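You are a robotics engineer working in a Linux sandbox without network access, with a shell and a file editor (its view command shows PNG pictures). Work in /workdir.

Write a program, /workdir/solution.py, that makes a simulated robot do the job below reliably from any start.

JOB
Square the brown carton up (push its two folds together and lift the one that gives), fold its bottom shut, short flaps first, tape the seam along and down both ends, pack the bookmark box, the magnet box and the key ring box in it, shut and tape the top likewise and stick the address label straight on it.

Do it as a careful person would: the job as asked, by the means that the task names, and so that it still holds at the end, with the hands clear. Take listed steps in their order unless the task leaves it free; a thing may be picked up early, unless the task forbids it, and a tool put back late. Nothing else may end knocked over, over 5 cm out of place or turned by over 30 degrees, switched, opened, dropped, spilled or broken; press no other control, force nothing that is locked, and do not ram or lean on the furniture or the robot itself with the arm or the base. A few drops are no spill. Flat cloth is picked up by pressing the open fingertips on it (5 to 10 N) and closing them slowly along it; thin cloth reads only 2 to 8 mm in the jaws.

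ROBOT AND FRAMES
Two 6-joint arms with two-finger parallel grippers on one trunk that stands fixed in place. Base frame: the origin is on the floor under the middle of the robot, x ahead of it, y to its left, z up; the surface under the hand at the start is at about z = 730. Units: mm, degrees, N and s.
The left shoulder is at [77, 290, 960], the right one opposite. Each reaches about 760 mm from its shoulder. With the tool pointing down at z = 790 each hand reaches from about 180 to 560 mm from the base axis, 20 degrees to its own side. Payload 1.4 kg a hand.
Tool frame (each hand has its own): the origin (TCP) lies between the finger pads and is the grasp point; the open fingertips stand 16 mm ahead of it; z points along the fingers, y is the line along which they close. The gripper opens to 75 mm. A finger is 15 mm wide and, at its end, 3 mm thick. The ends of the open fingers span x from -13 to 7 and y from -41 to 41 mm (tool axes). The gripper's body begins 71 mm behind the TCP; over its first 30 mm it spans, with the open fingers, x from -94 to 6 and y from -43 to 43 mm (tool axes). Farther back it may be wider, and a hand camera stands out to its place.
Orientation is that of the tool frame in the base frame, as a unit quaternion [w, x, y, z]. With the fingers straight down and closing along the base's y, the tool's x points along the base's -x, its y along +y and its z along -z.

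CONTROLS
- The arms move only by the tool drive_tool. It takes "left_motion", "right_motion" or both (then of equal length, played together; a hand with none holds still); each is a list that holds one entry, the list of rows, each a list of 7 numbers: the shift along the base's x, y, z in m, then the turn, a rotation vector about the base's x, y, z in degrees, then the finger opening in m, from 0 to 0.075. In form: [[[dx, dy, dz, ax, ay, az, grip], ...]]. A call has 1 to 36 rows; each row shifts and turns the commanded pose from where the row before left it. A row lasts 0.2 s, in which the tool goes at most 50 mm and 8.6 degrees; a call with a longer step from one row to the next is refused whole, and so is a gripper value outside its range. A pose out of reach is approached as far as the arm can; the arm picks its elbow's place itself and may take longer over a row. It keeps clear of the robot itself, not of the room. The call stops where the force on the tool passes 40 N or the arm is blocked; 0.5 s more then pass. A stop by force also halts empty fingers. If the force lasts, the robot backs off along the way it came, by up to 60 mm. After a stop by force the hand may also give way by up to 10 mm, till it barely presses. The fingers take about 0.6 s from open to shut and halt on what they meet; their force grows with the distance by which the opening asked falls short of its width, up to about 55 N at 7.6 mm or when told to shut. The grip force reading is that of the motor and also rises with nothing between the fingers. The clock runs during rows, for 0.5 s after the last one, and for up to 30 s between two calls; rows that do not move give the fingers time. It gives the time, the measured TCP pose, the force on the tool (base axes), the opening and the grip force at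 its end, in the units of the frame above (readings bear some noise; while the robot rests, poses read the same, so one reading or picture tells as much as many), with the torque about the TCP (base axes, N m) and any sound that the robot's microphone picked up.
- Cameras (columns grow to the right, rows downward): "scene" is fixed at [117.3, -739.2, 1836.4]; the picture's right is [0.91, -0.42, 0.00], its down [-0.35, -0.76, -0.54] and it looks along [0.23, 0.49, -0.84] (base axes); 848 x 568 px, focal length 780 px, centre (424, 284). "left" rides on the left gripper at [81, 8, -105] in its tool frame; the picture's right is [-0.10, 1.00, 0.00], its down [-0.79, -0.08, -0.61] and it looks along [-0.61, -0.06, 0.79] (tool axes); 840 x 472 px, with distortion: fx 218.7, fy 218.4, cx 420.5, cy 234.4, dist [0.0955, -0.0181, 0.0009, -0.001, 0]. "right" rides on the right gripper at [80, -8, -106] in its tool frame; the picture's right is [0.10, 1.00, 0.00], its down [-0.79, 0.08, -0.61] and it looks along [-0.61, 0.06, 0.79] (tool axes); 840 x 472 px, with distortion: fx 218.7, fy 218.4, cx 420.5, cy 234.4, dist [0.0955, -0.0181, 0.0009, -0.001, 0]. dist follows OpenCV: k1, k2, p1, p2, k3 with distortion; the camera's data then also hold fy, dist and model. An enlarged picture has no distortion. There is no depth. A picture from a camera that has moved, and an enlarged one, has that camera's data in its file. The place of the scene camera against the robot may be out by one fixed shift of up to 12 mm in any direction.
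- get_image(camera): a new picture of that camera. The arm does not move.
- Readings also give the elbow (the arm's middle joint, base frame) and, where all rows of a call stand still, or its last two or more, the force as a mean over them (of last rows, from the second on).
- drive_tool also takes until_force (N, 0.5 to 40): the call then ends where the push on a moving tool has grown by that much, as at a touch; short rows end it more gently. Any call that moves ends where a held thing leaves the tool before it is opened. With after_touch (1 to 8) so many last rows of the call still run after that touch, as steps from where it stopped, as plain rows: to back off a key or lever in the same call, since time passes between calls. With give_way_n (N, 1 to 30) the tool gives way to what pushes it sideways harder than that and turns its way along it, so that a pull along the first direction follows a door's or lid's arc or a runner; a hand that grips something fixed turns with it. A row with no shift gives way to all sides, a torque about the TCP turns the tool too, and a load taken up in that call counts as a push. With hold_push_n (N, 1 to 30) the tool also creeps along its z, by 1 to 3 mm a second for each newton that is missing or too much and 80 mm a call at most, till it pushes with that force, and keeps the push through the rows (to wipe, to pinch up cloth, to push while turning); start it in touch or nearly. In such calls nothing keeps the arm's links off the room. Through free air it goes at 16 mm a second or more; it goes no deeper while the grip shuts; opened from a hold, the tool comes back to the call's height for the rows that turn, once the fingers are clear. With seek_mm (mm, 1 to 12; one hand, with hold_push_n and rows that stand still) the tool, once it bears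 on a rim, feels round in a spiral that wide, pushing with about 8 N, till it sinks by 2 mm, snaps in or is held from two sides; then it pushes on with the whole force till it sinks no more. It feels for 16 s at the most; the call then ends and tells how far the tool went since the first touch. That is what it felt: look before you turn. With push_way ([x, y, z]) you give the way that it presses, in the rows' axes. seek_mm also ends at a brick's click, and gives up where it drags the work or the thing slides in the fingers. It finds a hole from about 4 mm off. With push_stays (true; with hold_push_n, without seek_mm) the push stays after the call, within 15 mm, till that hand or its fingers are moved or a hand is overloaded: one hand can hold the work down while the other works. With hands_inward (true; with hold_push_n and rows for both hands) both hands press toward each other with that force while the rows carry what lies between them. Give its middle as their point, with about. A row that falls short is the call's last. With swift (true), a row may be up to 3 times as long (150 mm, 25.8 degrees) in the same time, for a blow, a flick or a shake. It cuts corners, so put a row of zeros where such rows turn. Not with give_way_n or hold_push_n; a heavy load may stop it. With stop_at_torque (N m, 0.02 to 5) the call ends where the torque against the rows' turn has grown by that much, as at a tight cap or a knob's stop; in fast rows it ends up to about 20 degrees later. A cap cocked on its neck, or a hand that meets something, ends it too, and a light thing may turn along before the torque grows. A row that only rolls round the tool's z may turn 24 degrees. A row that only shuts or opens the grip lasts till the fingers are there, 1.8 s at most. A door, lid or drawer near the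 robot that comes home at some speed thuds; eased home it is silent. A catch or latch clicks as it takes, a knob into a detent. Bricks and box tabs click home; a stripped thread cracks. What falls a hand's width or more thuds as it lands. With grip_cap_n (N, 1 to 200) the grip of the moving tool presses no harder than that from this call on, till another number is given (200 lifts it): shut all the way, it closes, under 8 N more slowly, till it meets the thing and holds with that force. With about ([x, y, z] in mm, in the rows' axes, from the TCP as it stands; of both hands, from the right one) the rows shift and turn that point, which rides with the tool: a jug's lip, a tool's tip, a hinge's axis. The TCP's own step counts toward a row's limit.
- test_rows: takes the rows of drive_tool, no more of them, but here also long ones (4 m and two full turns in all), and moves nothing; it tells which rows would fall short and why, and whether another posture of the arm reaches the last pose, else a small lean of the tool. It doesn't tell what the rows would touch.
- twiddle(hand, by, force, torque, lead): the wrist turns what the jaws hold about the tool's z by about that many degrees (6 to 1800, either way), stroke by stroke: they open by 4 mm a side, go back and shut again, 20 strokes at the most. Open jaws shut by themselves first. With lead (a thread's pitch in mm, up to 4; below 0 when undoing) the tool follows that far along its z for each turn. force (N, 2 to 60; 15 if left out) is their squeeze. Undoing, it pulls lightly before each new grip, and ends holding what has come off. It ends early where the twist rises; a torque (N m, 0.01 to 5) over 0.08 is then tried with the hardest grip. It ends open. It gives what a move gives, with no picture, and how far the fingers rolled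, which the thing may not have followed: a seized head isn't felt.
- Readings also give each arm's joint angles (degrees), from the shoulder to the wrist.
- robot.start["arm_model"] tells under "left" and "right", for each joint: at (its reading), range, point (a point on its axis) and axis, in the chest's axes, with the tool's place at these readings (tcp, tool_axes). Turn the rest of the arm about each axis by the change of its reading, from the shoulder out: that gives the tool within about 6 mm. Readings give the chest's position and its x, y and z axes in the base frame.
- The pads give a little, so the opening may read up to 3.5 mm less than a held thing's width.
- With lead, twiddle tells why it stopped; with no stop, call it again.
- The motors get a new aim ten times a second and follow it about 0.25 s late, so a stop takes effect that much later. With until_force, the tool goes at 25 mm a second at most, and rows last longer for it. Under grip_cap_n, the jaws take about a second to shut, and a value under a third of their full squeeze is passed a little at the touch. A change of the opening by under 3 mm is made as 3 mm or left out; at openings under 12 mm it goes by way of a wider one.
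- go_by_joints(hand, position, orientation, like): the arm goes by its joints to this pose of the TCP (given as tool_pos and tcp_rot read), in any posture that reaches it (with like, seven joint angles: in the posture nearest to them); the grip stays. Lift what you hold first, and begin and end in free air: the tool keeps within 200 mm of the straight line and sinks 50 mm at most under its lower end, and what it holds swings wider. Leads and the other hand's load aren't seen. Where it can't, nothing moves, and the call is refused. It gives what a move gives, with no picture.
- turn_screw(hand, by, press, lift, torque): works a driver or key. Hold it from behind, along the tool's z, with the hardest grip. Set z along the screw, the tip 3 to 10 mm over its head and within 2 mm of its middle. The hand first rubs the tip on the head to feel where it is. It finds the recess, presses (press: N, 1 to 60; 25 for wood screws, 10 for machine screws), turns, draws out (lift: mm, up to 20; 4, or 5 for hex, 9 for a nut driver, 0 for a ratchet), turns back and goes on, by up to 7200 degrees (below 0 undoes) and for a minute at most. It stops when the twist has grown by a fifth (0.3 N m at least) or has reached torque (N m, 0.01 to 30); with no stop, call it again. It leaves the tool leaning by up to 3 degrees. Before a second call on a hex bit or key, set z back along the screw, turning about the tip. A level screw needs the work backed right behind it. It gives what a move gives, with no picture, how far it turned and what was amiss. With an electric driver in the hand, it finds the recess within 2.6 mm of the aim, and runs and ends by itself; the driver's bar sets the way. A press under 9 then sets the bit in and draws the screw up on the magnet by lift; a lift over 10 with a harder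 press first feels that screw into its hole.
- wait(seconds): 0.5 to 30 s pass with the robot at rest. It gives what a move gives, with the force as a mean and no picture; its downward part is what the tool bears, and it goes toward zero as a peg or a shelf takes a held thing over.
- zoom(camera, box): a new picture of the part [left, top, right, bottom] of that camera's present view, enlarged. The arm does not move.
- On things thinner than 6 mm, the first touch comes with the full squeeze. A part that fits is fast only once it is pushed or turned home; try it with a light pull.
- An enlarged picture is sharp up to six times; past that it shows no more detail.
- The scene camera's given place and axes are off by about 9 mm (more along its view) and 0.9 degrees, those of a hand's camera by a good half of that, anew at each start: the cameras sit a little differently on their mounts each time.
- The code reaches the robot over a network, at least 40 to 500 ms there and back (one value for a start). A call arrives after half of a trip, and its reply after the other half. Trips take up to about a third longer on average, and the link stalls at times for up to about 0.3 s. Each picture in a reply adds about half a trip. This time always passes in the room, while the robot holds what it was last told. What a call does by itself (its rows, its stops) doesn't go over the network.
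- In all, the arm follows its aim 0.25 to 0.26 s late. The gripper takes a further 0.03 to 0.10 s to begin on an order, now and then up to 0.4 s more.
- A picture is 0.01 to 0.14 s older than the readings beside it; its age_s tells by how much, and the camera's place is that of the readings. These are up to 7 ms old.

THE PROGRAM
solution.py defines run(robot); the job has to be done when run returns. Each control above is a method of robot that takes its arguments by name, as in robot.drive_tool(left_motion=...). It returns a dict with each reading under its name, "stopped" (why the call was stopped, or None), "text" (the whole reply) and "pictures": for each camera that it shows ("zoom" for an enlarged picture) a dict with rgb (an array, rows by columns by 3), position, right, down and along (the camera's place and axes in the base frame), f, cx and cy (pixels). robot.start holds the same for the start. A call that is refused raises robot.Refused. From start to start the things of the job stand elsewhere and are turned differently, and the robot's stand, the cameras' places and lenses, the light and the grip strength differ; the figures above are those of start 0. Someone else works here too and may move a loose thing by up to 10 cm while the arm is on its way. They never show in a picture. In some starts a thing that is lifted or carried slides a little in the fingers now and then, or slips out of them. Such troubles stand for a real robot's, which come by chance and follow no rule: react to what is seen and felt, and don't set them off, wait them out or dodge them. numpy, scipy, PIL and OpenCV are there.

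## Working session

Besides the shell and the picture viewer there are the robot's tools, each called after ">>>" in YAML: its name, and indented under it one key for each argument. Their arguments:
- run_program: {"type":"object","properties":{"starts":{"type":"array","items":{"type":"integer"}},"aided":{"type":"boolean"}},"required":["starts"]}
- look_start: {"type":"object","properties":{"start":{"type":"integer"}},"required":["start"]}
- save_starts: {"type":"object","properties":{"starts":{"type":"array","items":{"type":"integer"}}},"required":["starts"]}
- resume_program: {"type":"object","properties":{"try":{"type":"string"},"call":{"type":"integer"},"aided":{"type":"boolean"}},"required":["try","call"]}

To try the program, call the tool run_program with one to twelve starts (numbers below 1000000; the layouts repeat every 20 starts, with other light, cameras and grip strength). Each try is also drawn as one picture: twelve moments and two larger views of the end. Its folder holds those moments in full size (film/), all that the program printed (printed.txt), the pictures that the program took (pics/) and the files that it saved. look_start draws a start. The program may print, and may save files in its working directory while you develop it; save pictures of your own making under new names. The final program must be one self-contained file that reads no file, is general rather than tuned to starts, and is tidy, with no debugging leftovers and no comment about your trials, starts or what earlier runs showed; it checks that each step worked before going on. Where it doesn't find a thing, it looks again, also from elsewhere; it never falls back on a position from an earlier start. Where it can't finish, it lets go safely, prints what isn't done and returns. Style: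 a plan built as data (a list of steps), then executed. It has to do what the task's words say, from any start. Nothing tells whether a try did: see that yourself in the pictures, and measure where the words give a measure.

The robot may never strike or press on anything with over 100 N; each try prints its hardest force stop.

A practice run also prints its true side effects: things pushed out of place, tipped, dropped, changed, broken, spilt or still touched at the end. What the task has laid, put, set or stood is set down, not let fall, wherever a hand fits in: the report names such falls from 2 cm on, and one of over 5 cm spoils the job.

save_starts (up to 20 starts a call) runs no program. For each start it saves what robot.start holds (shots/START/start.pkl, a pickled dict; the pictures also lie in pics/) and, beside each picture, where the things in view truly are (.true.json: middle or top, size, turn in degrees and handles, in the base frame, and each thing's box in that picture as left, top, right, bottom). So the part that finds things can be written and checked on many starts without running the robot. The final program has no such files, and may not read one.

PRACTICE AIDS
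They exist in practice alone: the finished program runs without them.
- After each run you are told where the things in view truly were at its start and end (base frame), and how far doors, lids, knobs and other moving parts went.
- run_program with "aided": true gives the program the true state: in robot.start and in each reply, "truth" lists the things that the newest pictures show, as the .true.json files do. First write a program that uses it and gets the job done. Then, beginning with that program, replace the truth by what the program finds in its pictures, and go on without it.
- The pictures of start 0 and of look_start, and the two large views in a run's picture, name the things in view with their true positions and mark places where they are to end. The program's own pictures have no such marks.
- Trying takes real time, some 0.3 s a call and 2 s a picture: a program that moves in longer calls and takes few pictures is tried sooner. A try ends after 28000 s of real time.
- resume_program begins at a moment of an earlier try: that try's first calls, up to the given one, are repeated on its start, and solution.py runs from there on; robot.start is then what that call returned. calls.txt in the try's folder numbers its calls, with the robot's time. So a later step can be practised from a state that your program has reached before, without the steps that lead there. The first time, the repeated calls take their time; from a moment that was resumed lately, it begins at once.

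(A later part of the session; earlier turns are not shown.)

```bash
cd /workdir/dev; for f in lib.py c1.py c5.py c6.py c7.py; do echo "#### $f"; cat $f; done
```

```text
#### lib.py
import cv2, pickle
H=('left','right')
def rotvec(R): return np.degrees(Rot.from_matrix(R).as_rotvec())
def V(*a): return np.array(a,float)
class Bot:
    def __init__(s,robot):
        s.rb=robot; s.r=robot.start
        if 'left_tool_pos' not in s.r: s.r=robot.wait(seconds=0.5)
        s.cmd={h:s.held(h) for h in H}
        s.g={h:(s.r[h+'_finger_gap'] if s.r[h+'_finger_force']<5 else 0) for h in H}
        s.truth={}; s.note(robot.start); s.n=0
    def note(s,r):
        for t in r.get('truth',[]): s.truth[t['name'].replace('brown carton ','')]=t
    def pose(s,h): return np.array(s.r[h+'_tool_pos']),quat2R(s.r[h+'_tcp_rot'])
    def force(s,h): return np.array(s.r[h+'_contact_force'])
    def held(s,h):
        q=np.array(s.r[h+'_joint angles'])[[0,1,3,4,5,6]]; J=jac(h,q); F=s.force(h); p,R=s.pose(h)
        if np.linalg.norm(F)<2.8: return p,R
        p0,R0=fk(h,q); p1,R1=fk(h,q-np.degrees((J[:3].T@F/1000+J[3:].T@s.r[h+'_torque'])/KJ)); return p+p1-p0,R1@R0.T@R
    def sync(s,h): s.cmd[h]=s.pose(h)
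    def go(s,*steps,v=25,w=7,tag=None,lax=False,**kw):
        """each step: dict(left=(p,R,g), right=..., n=rows); None keeps"""
        hands=[h for h in H if any(h in st for st in steps)]
        cur={h:(s.cmd[h][0],s.cmd[h][1],s.g[h]) for h in hands}
        seq={h:[] for h in hands}
        for st in steps:
            tgt={}; n=st.get('n',1)
            for h in hands:
                t=tuple(st.get(h,()))+(None,)*3
                tgt[h]=tuple(c if x is None else x for c,x in zip(cur[h],t[:3]))
                n=max(n,int(np.ceil(np.linalg.norm(tgt[h][0]-cur[h][0])/st.get('v',v)-1e-6)),int(np.ceil(np.linalg.norm(rotvec(tgt[h][1]@cur[h][1].T))/w-1e-6)))
            for h in hands:
                dr=rotvec(tgt[h][1]@cur[h][1].T)
                for i in range(1,n+1):
                    seq[h].append((cur[h][0]+(np.asarray(tgt[h][0])-cur[h][0])*i/n,rv(dr*i/n)@cur[h][1],tgt[h][2]))
                cur[h]=(np.asarray(tgt[h][0],float),tgt[h][1],tgt[h][2])
        N=len(seq[hands[0]])
        for h in hands:
            bad=[(i,ik(h,p,R)) for i,(p,R,g) in enumerate(seq[h]) if ik(h,p,R)[1]<-3]
            if bad: raise RuntimeError(f'unreachable {tag} {h} {len(bad)} {bad[-1]} {seq[h][bad[-1][0]][0]}')
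        for a in range(0,N,36):
            args={}
            for h in hands:
                rows=[]; p0,R0=s.cmd[h]
                for p,R,g in seq[h][a:a+36]:
                    rows.append([*((p-p0)/1000).tolist(),*rotvec(R@R0.T).tolist(),float(np.clip(g,0,75))/1000]); p0,R0=p,R
                args[h+'_motion']=[rows]; s.cmd[h]=(p0,R0); s.g[h]=g
            s.r=s.rb.drive_tool(**args,**kw); s.note(s.r); s.n+=1
            extra=[l for l in s.r['text'].split('\n') if not l.startswith(('left_','right_','time_s','chest','left joints','right joints','stops so far'))]
            if extra: print('  >>',tag,s.n,' | '.join(extra)[:260])
            pickle.dump(({k:v for k,v in s.r.items() if k not in('pictures',)},dict(s.cmd)),_rec); _rec.flush()
            if s.r['stopped'] or any('short' in l for l in extra):
                for h in hands: s.sync(h)
                if s.r['stopped'] and 'until_force' not in kw and not lax: s.show('STOP '+s.r['stopped']); s.look(); raise RuntimeError(s.r['stopped'])
                if s.r['stopped']: break
        if tag: s.show(tag,hands)
        return s.r['stopped']
    def joints(s,h,p,R,**kw):
        s.r=s.rb.go_by_joints(hand=h,position=list(map(float,p)),orientation=list(map(float,R2quat(R))),**kw); s.note(s.r); s.n+=1; s.sync(h)
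    def show(s,tag,hands=H):
        print(f'#{s.n} {tag} t={s.r["time_s"]:.0f}',*[f'{h[0].upper()}{s.pose(h)[0]} F{s.force(h)} g{s.r[h+"_finger_gap"]:.0f}' for h in hands],s.angles())
    def angles(s):
        T=s.truth; o=''
        f=lambda n:(f'{T[n]["now"]:.0f}' if n in T else '?')
        if 'inside' in T: o+=f'in{T["inside"]["top"]} y{T["inside"]["yaw"]:.0f} '
        o+='w'+f('left wall')
        for e in('bottom','top'): o+=' '+e[0]+':'+','.join(f(f'{a} {e} flap') for a in('left','right','front','back'))
        return o
    def look(s,cam='scene',box=None):
        r=s.rb.get_image(camera=cam) if box is None else s.rb.zoom(camera=cam,box=[int(b) for b in box]); s.note(r); s.n+=1
        return r['pictures'][cam if box is None else 'zoom']
    def zoom_at(s,p,size,cam='scene'):
        c=s.rb.start['pictures']['scene'] if 'scene' in s.rb.start['pictures'] else s.look()
        d=np.asarray(p)-c['position']; z=d@c['along']; u=c['cx']+c['f']*(d@c['right'])/z; v=c['cy']+c['f']*(d@c['down'])/z; r=min(c['f']*size/z/2,283)
        u=np.clip(u,1.49*r,848-1.49*r); v=np.clip(v,r,568-r)
        return s.look('scene',[u-1.49*r,v-r,u+1.49*r,v+r])
    def wait(s,t):
        s.r=s.rb.wait(seconds=t); s.note(s.r); s.n+=1
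def tool(az,tilt=0,roll=0):
    """fingers down, leaning by tilt toward heading az; at roll 0 the camera is behind"""
    return Rz(az)@Ry(-tilt)@DOWN@Rz(roll)
import builtins
_log=open('log.txt','w')
def print(*a,**k): builtins.print(*a,**k,file=_log,flush=True)
_rec=open('rec.pkl','wb')
KJ=np.array([300,300,280,17,15,12.])
def loaded(h,p,R,F,at=(3,0,16),*more):
    """the aim that leaves the hand at p,R while it pushes with F at the tool point `at`"""
    q=ik(h,p,R)[0]; J=jac(h,q); F=np.asarray(F,float)
    tau=J[:3].T@F/1000+J[3:].T@np.cross(R@np.asarray(at,float)/1000,F)
    for F,at in more: tau=tau+J[:3].T@F/1000+J[3:].T@np.cross(R@np.asarray(at,float)/1000,F)
    return fk(h,q+np.degrees(tau/KJ))
TIP=V(3,0,16)
def touch(b,h,d=30,f=4):
    b.go({h:(b.cmd[h][0]+[0,0,-d],)},v=4,until_force=f); return b.pose(h)[0][2]
def shift(b,h,d,**kw): return b.go({h:(b.cmd[h][0]+d,)},**kw)
DRY=globals().get('DRY',False)
def travel(b,tag=None,**goal):
    """straight in joint space"""
    Q={}
    for h,t in goal.items():
        q1,m=ik(h,t[0],t[1])
        if m<0: raise RuntimeError(f'unreachable goal {tag} {h} {t[0]} {q1}')
        q0,m=ik(h,*b.cmd[h]); q0=np.clip(q0,LIM[:,0]+.5,LIM[:,1]-.5); Q[h]=(q0,q1,t[2] if len(t)>2 else None)
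    n=1
    while any(np.linalg.norm(A[0]-B[0])>45 or np.linalg.norm(rotvec(A[1]@B[1].T))>8.3 for h,(q0,q1,g) in Q.items() for i in range(n) for A,B in[(fk(h,q0+(q1-q0)*i/n),fk(h,q0+(q1-q0)*(i+1)/n))]): n+=1
    b.go(*[{h:(*fk(h,q0+(q1-q0)*i/n),g) for h,(q0,q1,g) in Q.items()} for i in range(1,n+1)],v=49,w=8.5,tag=tag)
PARK={'left':(V(250,380,1040),tool(25,20)),'right':(V(170,-540,1020),tool(-65,20))}
def press(b,h,f,n=8,way=(0,0,-1)):
    b.go({h:(),'n':n},hold_push_n=f,push_way=list(map(float,way)),push_stays=True,tag='press',lax=True); b.sync(h)
#### c1.py
def cframe(b):
    t=b.truth['brown carton']; Q=Rz(t['yaw']+90); return V(*t['centre'][:2],730)+Q@[0,110,0],Q
def arc(th): t=np.radians(th); return V(0,160*(1-np.cos(t)),160*np.sin(t))
def crack(b):
    A,Q=cframe(b)
    RL=Q@Ry(-27)@tool(-90); RR=Q@Rx(22)@tool(0)
    pl=A+Q@[-144,-125,0]-RL@TIP; pr=A+Q@[-55,-392,0]-RR@TIP
    b.go(dict(left=(pl+[0,0,150],RL,0),right=(pr+[0,0,150],RR,0)),dict(left=(pl+[0,0,15],),right=(pr+[0,0,15],)),tag='over')
    touch(b,'right'); shift(b,'right',[0,0,2])
    touch(b,'left'); shift(b,'left',[0,0,7]); shift(b,'left',[20,0,0],v=4)
    touch(b,'left'); p,R=b.pose('left'); b.go(dict(left=loaded('left',p+[0,0,-1],R,[0,0,-16])))
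    b.go(dict(right=(b.cmd['right'][0]+[-2,18,0],)),v=3,tag='right in')
    p0=b.cmd['right'][0]
    b.go(*[dict(right=(p0+Q@(arc(th)+[-4,5,0]),)) for th in(5,10,15,20,25,30,35)],v=6,tag='crack')
    b.go(*[dict(right=(p0+Q@(arc(th)+[-4,0,0]),)) for th in(30,25,20,15,10)],dict(right=(p0+Q@[0,-20,15],)),v=8,tag='back')
    shift(b,'left',[-10,0,60],tag='free')
#### c5.py
def stand_path(c0,R0,th,ends,spot,yaw1,a,ga,m,side=1,deep=32):
    """hand poses and tube poses for raising the tube by its upper flap"""
    s=V(0,-np.cos(np.radians(th)),np.sin(np.radians(th))); pin=V(-ends[0]+deep,a,0)+81.7*s
    z=Rz(ga)@V(1,0,0); Rt=frame(z,side*np.cross([0,0,1],z))
    yaw0=np.degrees(np.arctan2(R0[1,0],R0[0,0])); p0=c0+R0@pin; R1=Rz(yaw1)@Ry(90); p1=V(*spot,0)+R1@pin; o=[]
    for tau,k,up in((0,0,0),(10,0,2),(20,0,5),(30,0,10),(45,0,22),(60,.2,30),(75,.6,30),(90,1,20)):
        Y=Rz(yaw0+(yaw1-yaw0)*k); R=Y@Ry(tau); p=p0+(p1-p0)*tau/90; p[2]=730+lowest(R,th,ends)+(R@pin)[2]+up
        o.append((p,Y@Ry(max(tau,m))@Rt,p-R@pin,R))
    return o
def stand_plan(h,c0,R0,th,ends,spot,yaw1,m,obs=()):
    best=(-1e9,); TB=tube_boxes(c0,R0,th,ends)
    for a in(0,30,60):
        for ga in range(-60,-14,15):
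            P=stand_path(c0,R0,th,ends,spot,yaw1,a,ga,m); p,R=P[0][:2]; q,k=ik(h,p,R)
            if q is None or k<best[0]: continue
            k=min(k,slack(h,p-55*R[:,2],R,60,obs),*[10+2*gap_to(hull(h,p,R,60,q),B) for B in TB])
            for p,R,_,_ in P:
                if k<best[0]: break
                k=min(k,slack(h,p,R,20,obs))
            if k>best[0]: best=(k,a,ga)
    return best
def stand(b,spot,yaw1):
    c0,R0,th=carton(b); h='left'
    for m in(20,25,30,35,40,45,50):
        k,*G=stand_plan(h,c0,R0,th,(131,131),spot,yaw1,m)
        if k>10: break
    print('plan',m,k,G); P=stand_path(c0,R0,th,(131,131),spot,yaw1,*G,m); p,R=P[0][:2]
    travel(b,left=(p-90*R[:,2]+[0,0,20],R,62)); b.go({h:(p-55*R[:,2],)},{h:(p,)},{h:(None,None,45)},tag='at flap')
    b.go({h:(None,None,0)},grip_cap_n=7,tag='pinch')
    b.go(*[{h:(p,R,0)} for p,R,_,_ in P[1:4]],v=9,tag='raise'); cc,RR,_=carton(b); print('   err',cc-P[3][2],rotvec(RR@P[3][3].T))
    for p,R,c,Rc in P[4:]:
        b.go({h:(p,R,0)},v=15,grip_cap_n=30,tag='raise'); cc,RR,_=carton(b); print('   err',cc-c,rotvec(RR@Rc.T))
        if not DRY and np.linalg.norm(cc-c)>70: b.look(); raise RuntimeError('lost')
    b.look(); shift(b,h,[0,0,-18],v=4,tag='down'); b.go({h:(None,None,40)},lax=True); b.go({h:(b.cmd[h][0]+[0,0,55],Rz(yaw1)@Ry(-15)@Rz(-yaw1)@R)},tag='free'); print(carton(b))
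#### c6.py
def upright(b):
    """middle of the upright carton; axes: x across (away), y along the seam (left), z up"""
    T=b.truth; l,r=V(*T['left wall']['centre']),V(*T['right wall']['centre']); d=l-r
    if d[1]<0: d=-d
    return (l+r)/2,Rz(np.degrees(np.arctan2(d[1],d[0]))-90)
def pick(h,way,cands,g):
    """way: (tip, obstacles)"""
    best=(-1e9,)
    for key,R in cands:
        m=1e9
        for p,obs in way:
            m=min(m,slack(h,p-R@TIP,R,g,()))
            if m<max(best[0],0): break
            P=hull(h,p-R@TIP,R,g,ik(h,p-R@TIP,R)[0]); P=P[np.linalg.norm(P[:,:3]-p,axis=1)>22+g/2]
            m=min([m]+[10+gap_to(P,B) for B in obs])
        if m>best[0]: best=(m,key,R)
    print('pick',h,best[:2]); return best[2]
def fold(b,short,peak,r=60,g=0,off=0):
    c,Q=upright(b); yaw=np.degrees(np.arctan2(Q[1,0],Q[0,0])); half,top=(111.7,47) if short else (81.7,51)
    out={'left':Q[:,1] if short else Q[:,0]}; out['right']=-out['left']; side={'left':1,'right':-1}
    def pt(h,phi,lift):
        n=out[h]; co,si=cs(phi); return c+n*(half-r*si+lift*co)+V(0,0,top+r*co+lift*si)+(Q[:,0]*off if short else Q[:,1]*side[h]*off)
    def obs(h,phi):
        n=out[h]; co,si=cs(phi); d=V(0,0,co)-n*si
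        o=[box(c+n*half+[0,0,top]+40*d,frame(d,np.cross([0,0,1],n)),[77 if short else 107,1.7,40])]
        if short: o+=[box(c+Q[:,0]*k*81.7,Q,[1.7,110,131]) for k in(1,-1)]+[box(c-n*100,Q,[300,100,500])]
        elif phi>45: o+=[box(c-n*100,Q,[100,300,500])]
        return o
    R={h:pick(h,[(pt(h,0,45)+[0,0,30],[])]+[(pt(h,f,3),obs(h,f)) for f in(45,90,peak)],[((az,t,ro),Q@tool(az,t,ro)) for az in range(-180,180,15) for t in(10,20,30,40,50) for ro in range(-90,91,30)],g) for h in H}
    at=lambda phi,lift,up=0:{h:(pt(h,phi,lift)-R[h]@TIP+[0,0,up],R[h],g) for h in H}
    travel(b,**at(0,45,30)); b.go(at(0,45),at(0,20),tag='beside')
    for a,e in((0,30),(30,60),(60,90),(90,peak)):
        b.go(*[at(f,3) for f in np.linspace(a,e,4)[1:]],v=8,tag=f'fold{e}')
    b.look(); b.go(*[at(f,5) for f in(90,70)],at(70,5,60),v=10,tag='off'); b.wait(3); b.show('rest')
def shear(b,spot,yaw1,peak=150):
    c,Q=upright(b); th=b.truth['left wall']['now']; yaw=np.degrees(np.arctan2(Q[1,0],Q[0,0]))
    def at(c,yaw,th,up=0,g=0,back=0):
        R=tool(yaw+th-90,25); return {h:(V(c[0],c[1],730+258-22+up)+Rz(yaw)@[0,k*111.7,0]+Rz(yaw+th-90)@[-10,0,0]-back*R[:,2],R,g) for h,k in(('left',1),('right',-1))}
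    travel(b,**at(c,yaw,th,15,75,50)); b.go(at(c,yaw,th,0,75),tag='at flaps'); b.go(at(c,yaw,th,0,0),grip_cap_n=200,tag='pinch')
    b.go(at(spot,0,90,8),v=15,tag='square')
    for t in(120,peak): b.go(at(spot,-(t-90)*.6,t,8),v=15,tag=f'shear{t}')
    b.look(); b.go(at(spot,-18,120,8),at(spot,yaw1,95,8),v=15,tag='back'); b.go(at(spot,yaw1,90,0),v=5,tag='down')
    b.go(at(spot,yaw1,90,0,70),lax=True); b.go(at(spot,yaw1,90,15,70,45),tag='free')
def carry(b,spot,yaw1):
    c,Q=upright(b); yaw=np.degrees(np.arctan2(Q[1,0],Q[0,0]))
    def at(c,yaw,up=0,g=0,back=0):
        R=tool(yaw,25); return {h:(V(c[0],c[1],730+258-22+up)+Rz(yaw)@[-10,k*111.7,0]-back*R[:,2],Ry(-back*.3)@R,g) for h,k in(('left',1),('right',-1))}
    travel(b,**at(c,yaw,15,75,50)); b.go(at(c,yaw,0,75),tag='at flaps'); b.go(at(c,yaw,0,0),grip_cap_n=200,tag='pinch')
    b.go(at(c,yaw,8),at(spot,yaw1,8),v=15,tag='carry'); b.go(at(spot,yaw1,0),v=5,tag='down')
    b.go(at(spot,yaw1,0,70),lax=True); b.go(at(spot,yaw1,15,70,45),tag='free')
#### c7.py
SIDE={'left':1,'right':-1}
def fold(b,short,peak,r=60,g=0,off=0,tilt=35,pitch=18,zc=None):
    c,Q=upright(b); half,top=(111.7,47) if short else (81.7,51)
    out={h:(Q[:,1] if short else Q[:,0])*k for h,k in SIDE.items()}
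    def pt(h,phi,lift):
        n=out[h]; co,si=cs(phi); return c+n*(half-r*si+lift*co)+V(0,0,top+r*co+lift*si)+(Q[:,0]*off if short else Q[:,1]*SIDE[h]*off*min(1,max(0,phi-20)/30))
    R={h:(Q if k>0 else Rz(-12)@Q)@Ry(-pitch)@tool(-90*k,tilt) for h,k in SIDE.items()}
    at=lambda phi,lift,up=0:{h:(pt(h,phi,lift)-R[h]@TIP+[0,0,up],R[h],g) for h in H}
    travel(b,**at(0,40,45)); b.go(at(0,40),at(0,20),tag='beside')
    for a,e in((0,30),(30,60),(60,90),(90,peak)):
        b.go(*[at(f,3) for f in np.linspace(a,e,4)[1:]],v=8,tag=f'fold{e}')
    b.look(); b.go(*[at(f,5) for f in(90,70)],at(70,5,75),v=10,tag='off'); b.wait(3); b.show('rest')
def longs(b,spot,yaw,ga=76):
    c,Q=upright(b)
    def B(k,phi,back=0,g=0):
        M=Q@Ry(-k*phi); R=M@tool(-90,ga); return (c+Q@[k*81.7,86,51]+M@[0,0,58]-back*R[:,2],R,g)
    def on(k,phi,lift,u,r=55): co,si=cs(phi); return c+Q@[k*(81.7-r*si+lift*co),u,51+r*co+lift*si]
    travel(b,right=PARK['right'],left=B(1,0,70,50)); b.go(dict(left=B(1,0,0,50))); b.go(dict(left=B(1,0)),tag='pinch')
    c0=c; y0=np.degrees(np.arctan2(Q[1,0],Q[0,0])); st=[]
    for t in np.linspace(0,1,6)[1:]: c=c0+(V(*spot,c0[2])-c0)*t; Q=Rz(y0+(yaw-y0)*t); st.append(dict(left=B(1,0)))
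    b.go(*st,v=12,w=4); b.look(); b.show('moved')
    if not DRY: c2,Q2=upright(b); print(c2-c,rotvec(Q2@Q.T))
    else: b.truth['left wall']['centre']=c+Q@[0,111,0]; b.truth['right wall']['centre']=c-Q@[0,111,0]; b.note=lambda r:0; c2,Q2=c,Q
    RA=Q2@tool(0,15); pa=c2+Q2@[-35,0,47]-RA@TIP
    travel(b,right=(pa+Q@[-20,0,125],Q@tool(0,25),75)); b.go(dict(right=(pa+[0,0,35],RA)),dict(right=(pa+[0,0,-5],),v=10),tag='hold')
    b.go(*[dict(left=B(1,f)) for f in(10,20,30,42)],w=5,tag='42')
    RP=Q@Ry(-18)@tool(-90,0); A=lambda phi,lift,up=0:(on(1,phi,lift,-45,62)-RP@TIP+[0,0,up],RP,0)
    b.go(dict(right=(pa+Q@[-10,0,110],Q@tool(0,22))),dict(left=B(1,54)),dict(left=B(1,66),right=A(66,5,70)),dict(right=A(66,5,10)),dict(right=A(66,-2),v=5),tag='A on')
    b.go(dict(left=B(1,66,0,26)),lax=True,tag='open'); b.go(dict(left=B(1,66,70,26)),tag='B off')
    b.go(dict(right=A(78,0)),dict(right=(*loaded('right',*A(90,2)[:2],[0,0,-8]),0)),v=8,tag='far90')
    c,Q=upright(b)
    travel(b,left=B(-1,0,70,50)); b.go(dict(left=B(-1,0,0,50))); b.go(dict(left=B(-1,0)),tag='pinch')
    b.go(*[dict(left=B(-1,f)) for f in(10,20,30,42)],w=5,tag='42'); b.go(*[dict(left=B(-1,f)) for f in(54,68)],w=5,tag='68'); b.look()
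    b.go(*[dict(left=B(-1,f)) for f in(54,38)],w=5,tag='38')
    b.go(dict(left=B(-1,38,0,34)),lax=True,tag='open'); b.go(dict(left=B(-1,38,70,34)),tag='B off')
    c,Q=upright(b)
    RN=Q@tool(-90,40); N=lambda phi,lift,up=0,F=0:(*loaded('left',on(-1,phi,lift,72,62)+Q@[19,0,up]-RN@TIP,RN,Q@[F*cs(phi)[0],0,-F*cs(phi)[1]]),34)
    travel(b,left=N(36,20,45)); b.go(dict(left=N(36,15)))
    b.go(*[dict(left=N(f,2,0,F)) for f,F in((36,0),(48,1),(60,2.5))],v=8,tag='near60'); b.go(*[dict(left=N(f,2,0,F)) for f,F in((75,4),(90,6))],v=8,tag='near90')
    b.go(dict(left=N(90,5,0,12),right=(b.cmd['right'][0]+[0,0,10],)),v=4); shift(b,'right',[0,0,70]); b.show('held')
```

```bash
cd /workdir/dev; cat > k6.py <<'EOF'
from off import *
import time
for s in map(int,sys.argv[1:]):
    r=f'071_start{s}'; rig=obj(r,'rig'); V=views_of(r,rig,range(24)); T=V[-1].truth; tints=table_tints(V); S=V[9:12]+V[21:24]; things=[]; A=[];B=[];N=[];Y=[]
    def rep(n,f,c,yaw,per=180):
        things.append(f.thing); A.append(f.thing.centre[:2]); B.append(vec(*c)[:2]); N.append(n[:4]); Y.append(wrap(f.thing.yaw-yaw,0,per))
    for n in BOXES: rep(n,find_box(n,S,tints,ROBOT_BODY),T[n]['centre'],T[n]['yaw'])
    g=T['address label']; rep('label',find_feeder(S,tints,ROBOT_BODY),g['centre'],g['yaw']+90)
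    others=ROBOT_BODY+[b for t in things for b in t.blocks()]; g=T['inside']
    rep('cart',find_flat_carton(S,others),vec(*g['top'])+rz(g['yaw']+90)@(45,-80,0),g['yaw']+90)
    g=T.get('teal tape gun') or true_things(s).get('teal tape gun'); rep('gun',find_gun(S,tints,ROBOT_BODY),g['centre'],g['yaw'],360)
    A=np.array(A);B=np.array(B); M=cv2.estimateAffinePartial2D(B[:5].astype('f4'),A[:5].astype('f4'),method=cv2.LMEDS)[0]
    X=np.array([[ [b[0],-b[1],1,0],[b[1],b[0],0,1]] for b in B[:5]]).reshape(-1,4); p=np.linalg.lstsq(X,A[:5].ravel(),rcond=None)[0]
    M=np.array([[p[0],-p[1],p[2]],[p[1],p[0],p[3]]]); ang=heading(p); res=A-(B@M[:,:2].T+M[:,2])
    print(s,f'rot {ang:.2f} scale {norm(p[:2]):.4f} shift {p[2:]}',*[f'{n}{e} {y-ang:.1f}' for n,e,y in zip(N,res,Y)], 'J1',rig[LEFT].model.offsets[0].round(2),rig[RIGHT].model.offsets[0].round(2), rig[LEFT].model.offsets, rig[RIGHT].model.offsets)
EOF
(python3 k6.py 1 4 5 9 > /tmp/o1 &  python3 k6.py 12 15 18 19 > /tmp/o2; wait); cat /tmp/o1 /tmp/o2; grep -h "chest" /workdir/runs/071_start15/*.txt | head -3; ls /workdir/runs/071_start15
```

```text
1 rot -0.39 scale 1.0019 shift [ 4.8 -2.6] book[-0.2 -0.3] -0.3 magn[-0.3 -0.5] -0.4 key [0.2 0.4] 1.4 labe[0.5 0.4] -0.5 cart[-0.2 -0. ] 0.1 gun[-10.1   2. ] 1.7 J1 1.23 -0.26 [ 1.2 -0.4  0.5 -3.   1.6  0.7] [-0.3  0.3 -0.2 -1.2  1.2 -2.4]
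4 rot 1.50 scale 0.9938 shift [-5.2 -0.4] book[-0.8  0.2] -0.3 magn[ 0.5 -0.9] 0.7 key [ 0.5 -0.2] 0.1 labe[0.2 0.5] 0.8 cart[-0.4  0.4] -0.6 gun[-5.  -3.6] 2.7 J1 -2.09 1.27 [-2.1 -0.8  0.8  2.4 -1.   1.5] [ 1.3 -0.5  0.3 -1.4 -1.   0.9]
5 rot 0.03 scale 0.9911 shift [-3.5  2.2] book[-0.2 -0.5] 0.7 magn[ 0.8 -1.7] 1.1 key [-0.6 -0.2] 0.0 labe[0.7 1.6] 1.4 cart[-0.7  0.8] -1.4 gun[-2.7 -2.1] 2.0 J1 -0.12 0.0 [-0.1 -0.2  0.6  0.6  1.1 -0.7] [ 0.   0.2  0.1 -0.2 -1.4 -1.4]
9 rot -0.11 scale 0.9920 shift [-1.7  2.8] book[1.2 0.5] 0.7 magn[ 0.9 -1.2] -1.3 key [0.1 0.1] -0.3 labe[-1.8  1.7] 0.8 cart[-0.5 -1. ] -0.2 gun[-7.6 -2.4] 1.1 J1 0.13 0.22 [ 0.1  0.1  0.1 -0.2 -0.1 -3.8] [ 0.2 -0.2  0.6 -0.8  0.9  6.9]
12 rot 1.39 scale 0.9890 shift [ 3.4 -4.8] book[2.2 0.8] -0.4 magn[0.8 0.8] 0.7 key [ 3.6 -0.3] -0.8 labe[-5.8  2.8] -1.1 cart[-0.8 -4. ] -0.8 gun[-16.2   8.6] 2.6 J1 -0.05 0.81 [-0.1  0.3  0.  -0.8  1.7 -0. ] [ 0.8  0.3  0.1 -2.5  0.5  0.2]
15 rot -2.60 scale 0.9949 shift [0.5 0.8] book[1.3 4.6] 1.9 magn[ -4.5 -12.6] 4.5 key [0.7 2.3] -0.4 labe[0.4 2.3] -0.7 cart[2.1 3.4] 0.3 gun[-5.4  0.3] 2.0 J1 2.15 -2.46 [ 2.1 -0.8 -0.1 -3.  -0.6  0.7] [-2.5 -0.3  0.   2.5 -0.2  0.5]
18 rot -1.78 scale 0.9939 shift [-5.9  3.5] book[0.6 1. ] -0.8 magn[ 0.5 -0.5] -1.1 key [ 0.9 -0.1] -0.4 labe[-2.1  0.7] -0.1 cart[-0.1 -1.1] -0.8 gun[-7.  -1.6] 2.4 J1 2.05 -1.74 [ 2.1 -0.7  0.5 -1.8  0.7 -2.5] [-1.7  0.1  0.2  2.8 -0.1  1.9]
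19 rot -1.16 scale 0.9892 shift [8.6 2.8] book[ 1.2 -0.2] 0.4 magn[-0.2  1.3] 0.6 key [ 0.1 -0.3] -0.1 labe[-1.1  0.2] -0.5 cart[ 0.  -0.9] -0.4 gun[-10.7  -0.4] 0.7 J1 1.41 -1.0 [ 1.4 -0.8  0.2 -3.   1.3  1.9] [-1.  -0.4  0.2 -0.5 -0.1  1.7]
calls.txt
film
film.png
log.txt
pics
printed.txt
rig.pkl
solution.py
views.pkl
```

```bash
cd /workdir/dev; cat > k7.py <<'EOF'
from off import *
import time,inspect
s=int(sys.argv[1]); r=f'071_start{s}'
src=inspect.getsource(mod.calibrate) if 0 else open('/workdir/fin/c_sight.py').read()
src=src[src.index('def calibrate'):].replace("    agreeing = (np.abs","    global DBG; DBG=dict(miss=miss,values=values,normal=normal,matches=matches,weights=weights)\n    agreeing = (np.abs")
exec(src,mod.__dict__)
import pickle
st=pickle.load(open(f'/workdir/shots/{s}/start.pkl','rb'))
def fresh():
    rig=obj(r,'rig')
    for h in HANDS: rig[h].model=Arm(h,st).model
    return rig
rig=fresh(); V=views_of(r,rig,range(24)); M=match_views(V); mod.match_views=lambda v:M
for sp in (2.5,0.05):
    rig=fresh(); mod.MODEL_SPREAD[0]=sp; mod.calibrate(rig,V); D=mod.DBG; m=D['miss']; L=np.array([v.hand==LEFT for v in V]); x=L[M.first]!=L[M.second]
    cov=np.sqrt(np.diag(np.linalg.inv(D['normal'])))
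    print(s,sp,'n',len(m),x.sum(),'inl same',(abs(m[~x,0])<.7).mean().round(3),'cross',(abs(m[x,0])<.7).mean().round(3),'med',np.median(abs(m[~x,0])).round(3),np.median(abs(m[x,0])).round(3),'prior',(D['values']**2*D['weights'])[:36].sum().round(1),(D['values']**2*D['weights'])[36:].sum().round(1))
    np.set_printoptions(precision=2)
    print('  L',D['values'][:18]); print('  R',D['values'][18:36]); print('  sd',cov[:18]); print('  pose rms',D['values'][36:-3].reshape(-1,6).std(0))
EOF
(python3 k7.py 15 > /tmp/o1 &  python3 k7.py 4 > /tmp/o2; wait); cat /tmp/o1 /tmp/o2
```

```text
15 2.5 n 19989 9195 inl same 0.913 cross 0.94 med 0.143 0.137 prior 22.2 157.5
  L [ 2.15 -0.78 -0.08 -3.06 -0.6   0.68 -5.54 -4.38  9.01 -0.15 -0.11  0.2   0.    0.04 -0.02 -0.01  0.43 -0.02]
  R [-2.47 -0.27  0.02  2.51 -0.2   0.46 -7.57 -1.7   6.09 -0.21 -0.09  0.08  0.    0.02  0.02  0.24  0.13 -0.01]
  sd [0.06 0.11 0.13 0.09 0.05 0.47 0.24 0.98 0.41 0.04 0.29 0.37 0.01 0.01 0.02 0.05 0.15 0.15]
  pose rms [0.39 0.65 0.36 0.09 0.08 0.15]
15 0.05 n 19989 9195 inl same 0.896 cross 0.928 med 0.166 0.154 prior 242.0 510.1
  L [ 0.49 -2.26  1.04 -2.93 -0.78  0.58 -4.69 -3.86  7.11 -0.28 -0.07  0.19  0.    0.08  0.02 -0.12  0.61  0.02]
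  R [ -0.49   1.25  -1.77   3.02  -0.11   0.65 -10.4   -2.07  11.63   0.    -0.04   0.15   0.    -0.03  -0.02   0.47  -0.3   -0.02]
  sd [0.04 0.12 0.13 0.1  0.05 0.47 0.26 0.99 0.43 0.04 0.29 0.37 0.01 0.01 0.02 0.05 0.15 0.15]
  pose rms [1.15 0.94 0.74 0.18 0.17 0.19]
4 2.5 n 16378 6385 inl same 0.869 cross 0.888 med 0.145 0.14 prior 30.9 110.6
  L [-2.09 -0.77  0.8   2.41 -0.99  1.49 -6.04  5.84 -2.12  0.37  0.09 -0.43  0.    0.07 -0.03  0.13  0.34 -0.01]
  R [ 1.27 -0.53  0.27 -1.38 -1.04  0.95 -8.38  1.97  3.79 -0.53  0.66  0.43  0.    0.05 -0.04  0.23  0.09  0.02]
  sd [0.05 0.12 0.13 0.09 0.05 0.47 0.27 0.98 0.39 0.04 0.29 0.37 0.01 0.01 0.02 0.06 0.15 0.15]
  pose rms [0.41 0.4  0.42 0.09 0.1  0.09]
4 0.05 n 16378 6385 inl same 0.865 cross 0.881 med 0.161 0.166 prior 322.1 407.2
  L [-0.81  0.05  0.16  2.5  -0.66  1.71 -6.74  6.1  -0.61  0.46  0.02 -0.52  0.    0.04 -0.07  0.19  0.07 -0.03]
  R [ 0.2  -1.63  1.49 -1.68 -1.06  0.92 -7.66  1.91  1.24 -0.68  0.64  0.41  0.    0.09 -0.01  0.07  0.47  0.04]
  sd [0.03 0.12 0.13 0.09 0.05 0.47 0.27 0.98 0.39 0.04 0.29 0.37 0.01 0.01 0.02 0.06 0.15 0.15]
  pose rms [1.22 0.75 0.79 0.14 0.16 0.11]
```

```bash
cd /workdir/fin; python3 - <<'EOF'
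import re
def sub(f,a,b,n=1):
    s=open(f).read(); assert s.count(a)>=1,(f,a); open(f,'w').write(s.replace(a,b))
f='a_geometry.py'
sub(f,'''def chain(hand, q):
    """Joint axes, points on them, link frames and the tool's pose."""
    s = -SIDE[hand]
''','''def chain(hand, q, shift=0.0):
    """Joint axes, points on them, link frames and the tool's pose, for a shoulder that is off by shift."""
    s, p1 = -SIDE[hand], SHOULDER[hand] + shift
''')
sub(f,'p2 = SHOULDER[hand] + 20','p2 = p1 + 20')
sub(f,'np.array([SHOULDER[hand], p2,','np.array([p1, p2,')
sub(f,'''def forward(hand, q):
    return chain(hand, q)[3:]''','''def forward(hand, q, shift=0.0):
    return chain(hand, q, shift)[3:]''')
sub(f,'''    flex: np.ndarray = field(default_factory=lambda: vec(0, 0.035, 0.03, 0.27, 0.5, 0.1))
''','''    flex: np.ndarray = field(default_factory=lambda: vec(0, 0.07, 0.02, 0.4, 0.7, 0.1))
    shift: np.ndarray = field(default_factory=lambda: np.zeros(3))
''')
sub(f,'forward(self.hand, q_read + self.error(q_read))','forward(self.hand, q_read + self.error(q_read), self.shift)')
f='b_rig.py'
sub(f,'''    def pose(self):
        return forward(self.hand, self.joints())
''','''    def links(self, q):
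        return chain(self.hand, q, self.model.shift)

    def pose(self, q=None):
        return self.links(self.joints() if q is None else q)[3:]
''')
sub(f,'links = chain(self.hand, self.joints() if q is None else q)','links = self.links(self.joints() if q is None else q)')
sub(f,'inverse(self.hand, aim.tcp, aim.rotation)','inverse(self.hand, aim.tcp - self.model.shift, aim.rotation)')
sub(f,'''        links = chain(self.hand, q)
        torque''','''        links = self.links(q)
        torque''')
sub(f,'Aim(*forward(hand, a + (b - a) * share), goal.grip)','Aim(*arm.pose(a + (b - a) * share), goal.grip)')
sub(f,'Aim(*forward(hand, a + (b - a) * (i + 1) / count), goal.grip)','Aim(*arm.pose(a + (b - a) * (i + 1) / count), goal.grip)')
f='c_sight.py'
sub(f,'chain(h, q + rig[h].model.error(q))','rig[h].links(q + rig[h].model.error(q))')
sub(f,'''# Spreads of: joint offsets, the camera's shift and turn on its mount, the links' flex.
MODEL_SPREAD = vec(2.5, 1, 1, 2.5, 2.5, 2.5, 7, 3, 7, 0.5, 0.5, 0.5, 0.01, 0.03, 0.03, 0.2, 0.2, 0.15)''','''# Spreads of: joint offsets, the camera's shift and turn on its mount, the links' flex, the shoulder's place.
MODEL_SPREAD = vec(0.5, 0.7, 0.7, 2.5, 2.5, 2.5, 7, 4, 7, 0.5, 0.5, 0.5, 0.01, 0.03, 0.03, 0.2, 0.2, 0.15, 8, 5, 4)''')
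sub(f,'flex=model.flex + change[12:])','flex=model.flex + change[12:18],\n                   shift=model.shift + change[18:])')
sub(f,'    values = np.zeros(len(weights))\n','    values, own = np.zeros(len(weights)), 2 * len(MODEL_SPREAD)\n')
s=open(f).read(); s=s.replace('values[:36]','values[:own]').replace('reshape(2, 18)','reshape(2, -1)').replace('np.eye(36)','np.eye(own)').replace('(3, 36)','(3, own)').replace('values[36:-3]','values[own:-3]'); open(f,'w').write(s)
EOF
cd ../dev; sed -i 's/p, R = forward(h, q + RIG\[0\]\[h\].model.error(q))/p, R = RIG[0][h].pose(q + RIG[0][h].model.error(q))/' hook.py
cat > k7.py <<'EOF'
from off import *
import time,inspect
src=open('/workdir/fin/c_sight.py').read()
src=src[src.index('def calibrate'):].replace("    agreeing = (np.abs","    global DBG; DBG=dict(miss=miss,values=values,normal=normal,matches=matches,weights=weights,cameras=cameras)\n    agreeing = (np.abs")
exec(src,mod.__dict__); mv=mod.match_views
import pickle
for s in map(int,sys.argv[1:]):
    r=f'071_start{s}'
    st=pickle.load(open(f'/workdir/shots/{s}/start.pkl','rb'))
    rig=obj(r,'rig')
    for h in HANDS: rig[h].model=Arm(h,st).model
    V=views_of(r,rig,range(24)); P=mod.calibrate(rig,V); D=mod.DBG; M=D['matches']; m=D['miss']; L=np.array([v.hand==LEFT for v in V]); x=L[M.first]!=L[M.second]
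    cov=np.sqrt(np.diag(np.linalg.inv(D['normal']))); n=len(MODEL_SPREAD)
    print(s,'n',len(m),x.sum(),'inl same',(abs(m[~x,0])<.7).mean().round(3),'cross',(abs(m[x,0])<.7).mean().round(3),'med',np.median(abs(m[~x,0])).round(3),np.median(abs(m[x,0])).round(3),'prior',(D['values']**2*D['weights'])[:2*n].sum().round(1),(D['values']**2*D['weights'])[2*n:].sum().round(1))
    np.set_printoptions(precision=2)
    print('  L',D['values'][:n]); print('  R',D['values'][n:2*n]); print('  pose rms',D['values'][2*n:-3].reshape(-1,6).std(0))
    C=D['cameras']; a=np.einsum("nij,nj->ni",C[1][M.first],M.first_ray); b=np.einsum("nij,nj->ni",C[1][M.second],M.second_ray); p,q=C[0][M.first],C[0][M.second]
    nn=np.cross(a,b); t=(np.cross(q-p,b)*nn).sum(1)/(nn**2).sum(1); X=p+a*t[:,None]; ok=(abs(m[:,0])<.7)&(M.on_leaflet==0)&((nn**2).sum(1)>.05)&(abs(X[:,2]-730)<14)
    X=X[ok]; print('  z hist',np.histogram(X[:,2],np.arange(718,744,1.5))[0])
    rig.face=P; dump(rig,f'/tmp/off/rig{s}.pkl'); np.save(f'/tmp/off/X{s}.npy',X)
EOF
(python3 k7.py 15 1 5 9 > /tmp/o1 &  python3 k7.py 4 12 18 19 > /tmp/o2; wait); cat /tmp/o1 /tmp/o2
```

```text
15 n 19881 9105 inl same 0.91 cross 0.942 med 0.145 0.136 prior 20.0 136.4
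  L [  0.17  -0.32  -0.18  -3.31  -0.56   0.65  -4.85  -4.42   9.52  -0.15  -0.05   0.11   0.     0.01  -0.03  -0.03   0.37  -0.01 -11.54   1.85   2.36]
  R [-0.29 -0.26 -0.17  2.74 -0.22  0.57 -7.64 -1.65  5.12 -0.18 -0.07  0.05  0.   -0.01  0.02  0.09  0.01 -0.   11.44 -1.85 -2.35]
  pose rms [0.26 0.59 0.25 0.08 0.09 0.15]
  z hist [ 3  5 12 22 53 74 60 48 36 32 28 24 14 30 95 43 42]
1 n 16452 4691 inl same 0.888 cross 0.904 med 0.145 0.169 prior 18.3 106.4
  L [ 0.5  -0.39  0.63 -3.21  1.63  0.62  2.48  1.64  1.18 -0.11 -0.26 -0.3   0.    0.   -0.05 -0.07 -0.03  0.01 -3.85 -1.24  1.7 ]
  R [ 0.34 -0.24  0.   -1.02  1.18 -2.2   2.32 -7.82 -0.96  0.41  0.01  0.23  0.   -0.01 -0.   -0.    0.27  0.04  3.95  1.24 -1.71]
  pose rms [0.31 0.36 0.47 0.08 0.08 0.11]
  z hist [ 2  7  9 14 24 24 26 30 27 19  9  6 16 22 29 14  5]
5 n 25492 10500 inl same 0.916 cross 0.92 med 0.147 0.149 prior 14.2 111.7
  L [-0.07 -0.17  0.73  0.49  1.05 -0.7   3.13 -1.36  1.97 -0.51  0.31  0.34  0.    0.02 -0.04  0.09  0.1   0.03  0.13 -0.51  1.18]
  R [-0.07 -0.13  0.17 -0.07 -1.41 -1.22 -1.15 -6.65 -3.99 -0.13 -0.29 -0.01  0.   -0.01 -0.    0.05  0.36  0.05 -0.05  0.51 -1.2 ]
  pose rms [0.32 0.37 0.41 0.1  0.09 0.11]
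  z hist [ 3  3  9  8 22 19 28 27 20 21 15 21  9 30 43 24 24]
9 n 21037 6616 inl same 0.91 cross 0.926 med 0.173 0.17 prior 25.3 151.6
  L [ 0.21  0.12 -0.   -0.08 -0.08 -3.74 -4.28 -0.75 -5.69 -0.18  0.01  0.23  0.    0.02 -0.04 -0.03  0.3  -0.    0.38  0.81 -0.85]
  R [ 0.23  0.03  0.53 -0.93  0.93  7.01  1.64 -5.23 -1.1  -0.3   0.33  0.83  0.   -0.01  0.02  0.1  -0.27  0.03 -0.32 -0.81  0.85]
  pose rms [0.36 0.48 0.39 0.13 0.13 0.1 ]
  z hist [ 7  3 11 27 15 17 31 16 13 12 30 25 28 20 16 11  8]
4 n 16238 6293 inl same 0.868 cross 0.888 med 0.144 0.138 prior 22.0 91.5
  L [-0.49 -0.45  0.61  2.42 -0.98  1.71 -5.55  6.18 -2.09  0.36  0.02 -0.33  0.    0.03 -0.04  0.03  0.26 -0.01  8.    1.75  0.13]
  R [-0.17 -0.22  0.12 -1.45 -1.03  0.95 -8.04  2.13  3.27 -0.52  0.63  0.46  0.    0.01 -0.03  0.1  -0.03  0.02 -7.91 -1.75 -0.15]
  pose rms [0.28 0.41 0.36 0.08 0.09 0.08]
  z hist [ 2  6  5 14 32 48 32 30 15 21 26 12 18 57 15 12  6]
12 n 28663 14042 inl same 0.889 cross 0.924 med 0.163 0.146 prior 9.3 127.8
  L [ 0.29  0.03  0.16 -0.73  1.66 -0.03 -5.38  0.84  3.84  0.21  0.37  0.25  0.    0.01 -0.02  0.03  0.15  0.01  2.01 -1.27 -0.29]
  R [ 0.37 -0.03  0.28 -2.51  0.53  0.08 -3.87  1.93 -4.28 -0.16  0.31  0.17  0.    0.01 -0.03  0.13 -0.12 -0.01 -2.09  1.27  0.3 ]
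  pose rms [0.35 0.46 0.37 0.11 0.1  0.12]
  z hist [ 44  47  71  53  50  57  46  54  50  55 110 101  86  41  35  13   8]
18 n 29747 13693 inl same 0.886 cross 0.913 med 0.171 0.164 prior 13.3 76.7
  L [ 0.37 -0.33  0.46 -2.03  0.67 -2.52 -4.09  0.43 -3.29 -0.15  0.08  0.17  0.    0.01 -0.01  0.01  0.25 -0.01 -9.37  0.43  2.05]
  R [-0.02 -0.14  0.16  3.01 -0.06  1.91 -2.02  0.92 -6.37 -0.3   0.14  0.17  0.   -0.01  0.02  0.1   0.01  0.02  9.43 -0.44 -2.06]
  pose rms [0.32 0.32 0.39 0.07 0.07 0.09]
  z hist [ 3  6 20 29 24 33 37 28 23 29 19 20 28 33 60 38 30]
19 n 23128 10909 inl same 0.901 cross 0.931 med 0.155 0.143 prior 21.1 103.5
  L [ 0.41 -0.45  0.13 -3.18  1.39  1.88 -9.54 -4.79  5.32  0.3   0.04  0.12  0.    0.02 -0.03  0.14  0.09  0.   -6.2   1.47  2.02]
  R [ 0.16 -0.53  0.1  -0.29 -0.16  1.86  9.46 -3.79 -1.47 -0.01  0.24  0.44  0.    0.02 -0.05  0.15 -0.15  0.01  6.11 -1.47 -2.  ]
  pose rms [0.22 0.34 0.29 0.11 0.1  0.1 ]
  z hist [ 14  38  58  84  74  79  56  44  55  41  36  40 107 126  79  71  31]
```

```bash
cd /workdir/dev; cat > k8.py <<'EOF'
from off import *
import time
for s in map(int,sys.argv[1:]):
    r=f'071_start{s}'; rig=undump(open(f'/tmp/off/rig{s}.pkl','rb').read()); V=views_of(r,rig,range(24)); T=V[-1].truth; tints=table_tints(V); S=V[9:12]+V[21:24]; things=[]; line=f'{s}:'
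    def rep(n,f,c,yaw,per=180):
        global line; things.append(f.thing); g=refine(f.thing,V,ROBOT_BODY,('x','y','z','yaw'),(5,4,3,3,2,2)); line+=f' | {n[:4]} {(g.thing.centre-c)[:2]} dz{g.thing.centre[2]-f.thing.centre[2]:.1f} {wrap(g.thing.yaw-yaw,0,per):.1f} m{g.match:.2f}'
    for n in BOXES: rep(n,find_box(n,S,tints,ROBOT_BODY),T[n]['centre'],T[n]['yaw'])
    g=T['address label']; rep('label',find_feeder(S,tints,ROBOT_BODY),g['centre'],g['yaw']+90)
    others=ROBOT_BODY+[b for t in things for b in t.blocks()]; g=T['inside']
    rep('cart',find_flat_carton(S,others),vec(*g['top'])+rz(g['yaw']+90)@(45,-80,0),g['yaw']+90)
    g=T.get('teal tape gun') or true_things(s).get('teal tape gun'); rep('gun',find_gun(S,tints,ROBOT_BODY),g['centre'],g['yaw'],360)
    rep('table',find_table(V[::2],others),0,0); rep('leaf',find_leaflet(V[::2],rig.face),0,0)
    print(line); dump(things,f'/tmp/off/things{s}.pkl')
EOF
(python3 k8.py 1 4 5 9 > /tmp/o1 &  python3 k8.py 12 15 18 19 > /tmp/o2; wait); cat /tmp/o1 /tmp/o2; python3 - <<'EOF'
import sys; sys.path.insert(0,'/workdir/dev')
from off import *
print(true_things(15).keys())
print([ (k,v) for k,v in true_things(15).items() if 'leaf' in k or 'feed' in k or 'gun' in k])
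EOF
```

```text
1: | book [ 5.  -0.7] dz-3.7 -0.4 m0.97 | magn [ 5.2 -1.5] dz-3.8 -0.6 m0.96 | key  [-23.8  19. ] dz2.4 -75.0 m0.29 | labe [ 6.6 -1.6] dz-5.4 -0.3 m0.99 | cart [ 5.6 -1.6] dz0.2 0.5 m0.90 | gun [-0.9 -3.7] dz-2.7 5.6 m0.77 | tabl [104.3 260.3] dz-4.2 -0.4 m0.79 | leaf [ 499.5 -245.5] dz-3.8 -0.1 m0.94
4: | book [-6.8  0.9] dz-0.6 -0.4 m0.91 | magn [-6.5  1. ] dz-3.8 0.6 m0.96 | key  [-6.1  0.6] dz-1.0 -0.2 m0.95 | labe [-4.9  1.9] dz-5.1 0.3 m1.00 | cart [-6.8  2. ] dz0.6 -0.0 m0.92 | gun [-9.8 -2.3] dz-2.7 4.8 m0.86 | tabl [141.7 210.6] dz-2.4 0.0 m0.89 | leaf [ 534.7 -411.2] dz-5.1 3.1 m0.96
5: | book [-6.6  1.8] dz-1.2 0.5 m0.97 | magn [-6.3  1.2] dz-3.8 0.9 m0.93 | key  [-7.7  1.4] dz-2.2 0.4 m0.97 | labe [-5.8  2.4] dz-4.6 0.6 m1.00 | cart [-6.1  4.9] dz1.3 -0.6 m0.87 | gun [-9.9  6. ] dz1.0 4.0 m0.80 | tabl [140.5 211.7] dz-3.9 0.0 m0.88 | leaf [ 517.5 -251.3] dz-5.4 -7.4 m0.93
9: | book [-3.1  2.8] dz-5.6 0.1 m0.94 | magn [-3.9  2.6] dz-5.8 -0.3 m0.86 | key  [-4.6  2.6] dz-2.8 0.1 m0.86 | labe [-2.7  1.3] dz-8.6 0.2 m0.93 | cart [-5.9  2.8] dz-2.7 0.2 m0.82 | gun [-10.    0.3] dz-6.2 3.7 m0.79 | tabl [146.1 212.1] dz-3.2 -0.1 m0.83 | leaf [ 564.3 -305. ] dz-8.9 6.4 m0.88
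12: | book [2.  2.1] dz-4.2 0.5 m0.87 | magn [1.1 3.1] dz-9.8 0.5 m0.93 | key  [0.6 2.8] dz-9.4 0.1 m0.96 | labe [1.7 3.8] dz-11.9 -0.5 m1.00 | cart [2.1 3.5] dz-4.3 0.6 m0.88 | gun [-3.4  5. ] dz-6.3 5.7 m0.78 | tabl [300.7 210.6] dz-4.1 0.3 m0.90 | leaf [ 757.  -316.4] dz-4.0 0.7 m0.69
15: | book [ 0.3 -2.7] dz-1.2 -0.7 m0.87 | magn [-0.8 -2.6] dz-2.5 -0.5 m0.91 | key  [-0.1 -1.7] dz-1.4 -0.8 m0.94 | labe [-1.4 -4. ] dz-2.4 -0.7 m0.96 | cart [-2.7 -1.9] dz0.3 -0.1 m0.91 | gun [-11.8  -7. ] dz-3.1 4.1 m0.79 | tabl [300.8 207.4] dz-0.6 -0.3 m0.92 | leaf [ 777.3 -333.2] dz-2.7 -0.4 m0.96
18: | book [-6.   1.6] dz-2.0 -0.7 m0.97 | magn [-6.6  0.9] dz-3.9 -0.6 m0.94 | key  [-6.9  1.2] dz-1.0 -0.7 m0.97 | labe [-5.9  1. ] dz-5.0 -0.1 m1.00 | cart [-8.8  1.6] dz0.3 -0.7 m0.87 | gun [-15.1   0.3] dz-2.6 4.0 m0.85 | tabl [142.9 210.8] dz-1.1 -0.1 m0.88 | leaf [ 546.5 -348.3] dz-4.1 -3.8 m0.98
19: | book [5.4 1.1] dz-5.5 -0.1 m0.94 | magn [4.4 1.6] dz-5.8 0.3 m0.95 | key  [4.7 0.7] dz-3.3 -0.3 m0.95 | labe [4.5 1.2] dz-6.4 0.1 m1.00 | cart [2.9 2.2] dz-2.2 -0.5 m0.90 | gun [-4.   3.3] dz-7.9 2.5 m0.79 | tabl [304.2 309.8] dz-2.7 0.1 m0.88 | leaf [ 767.  -183.6] dz-7.3 -6.0 m0.98
dict_keys(['brown carton', 'bookmark box', 'brown carton inside', 'magnet box', 'key ring box', 'address label', 'chipboard gift tag', 'kitchen scale tare button', 'kitchen scale', 'brown carton left bottom flap', 'brown carton front bottom flap', 'brown carton left wall', 'brown carton back bottom flap', 'brown carton right bottom flap', 'brown carton back wall'])
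[]
```

```bash
cd /workdir/dev; cat > k9.py <<'EOF'
from off import *
ims=[]
for s in (1,4,5,9,12,15,18,19):
    X=np.load(f'/tmp/off/X{s}.npy'); im=np.zeros((300,420,3),'u1')
    for x,y,z in X:
        c=cv2.applyColorMap(np.uint8([[np.clip((z-716)*255/28,0,255)]]),cv2.COLORMAP_JET)[0,0][::-1]
        cv2.circle(im,(int((400-y)/2.7),int((850-x)/2.7)),2,tuple(map(int,c)),-1)
    for t in undump(open(f'/tmp/off/things{s}.pkl','rb').read()):
        for x,y,z in edge_points(t,edge_samples(t,6))[0]: cv2.circle(im,(int((400-y)/2.7),int((850-x)/2.7)),0,(128,128,128),1)
    cv2.putText(im,str(s),(5,15),0,.5,(255,255,255)); ims.append(im)
save(tile(ims,3))
EOF
python3 k9.py
```

```text
(no output)
```

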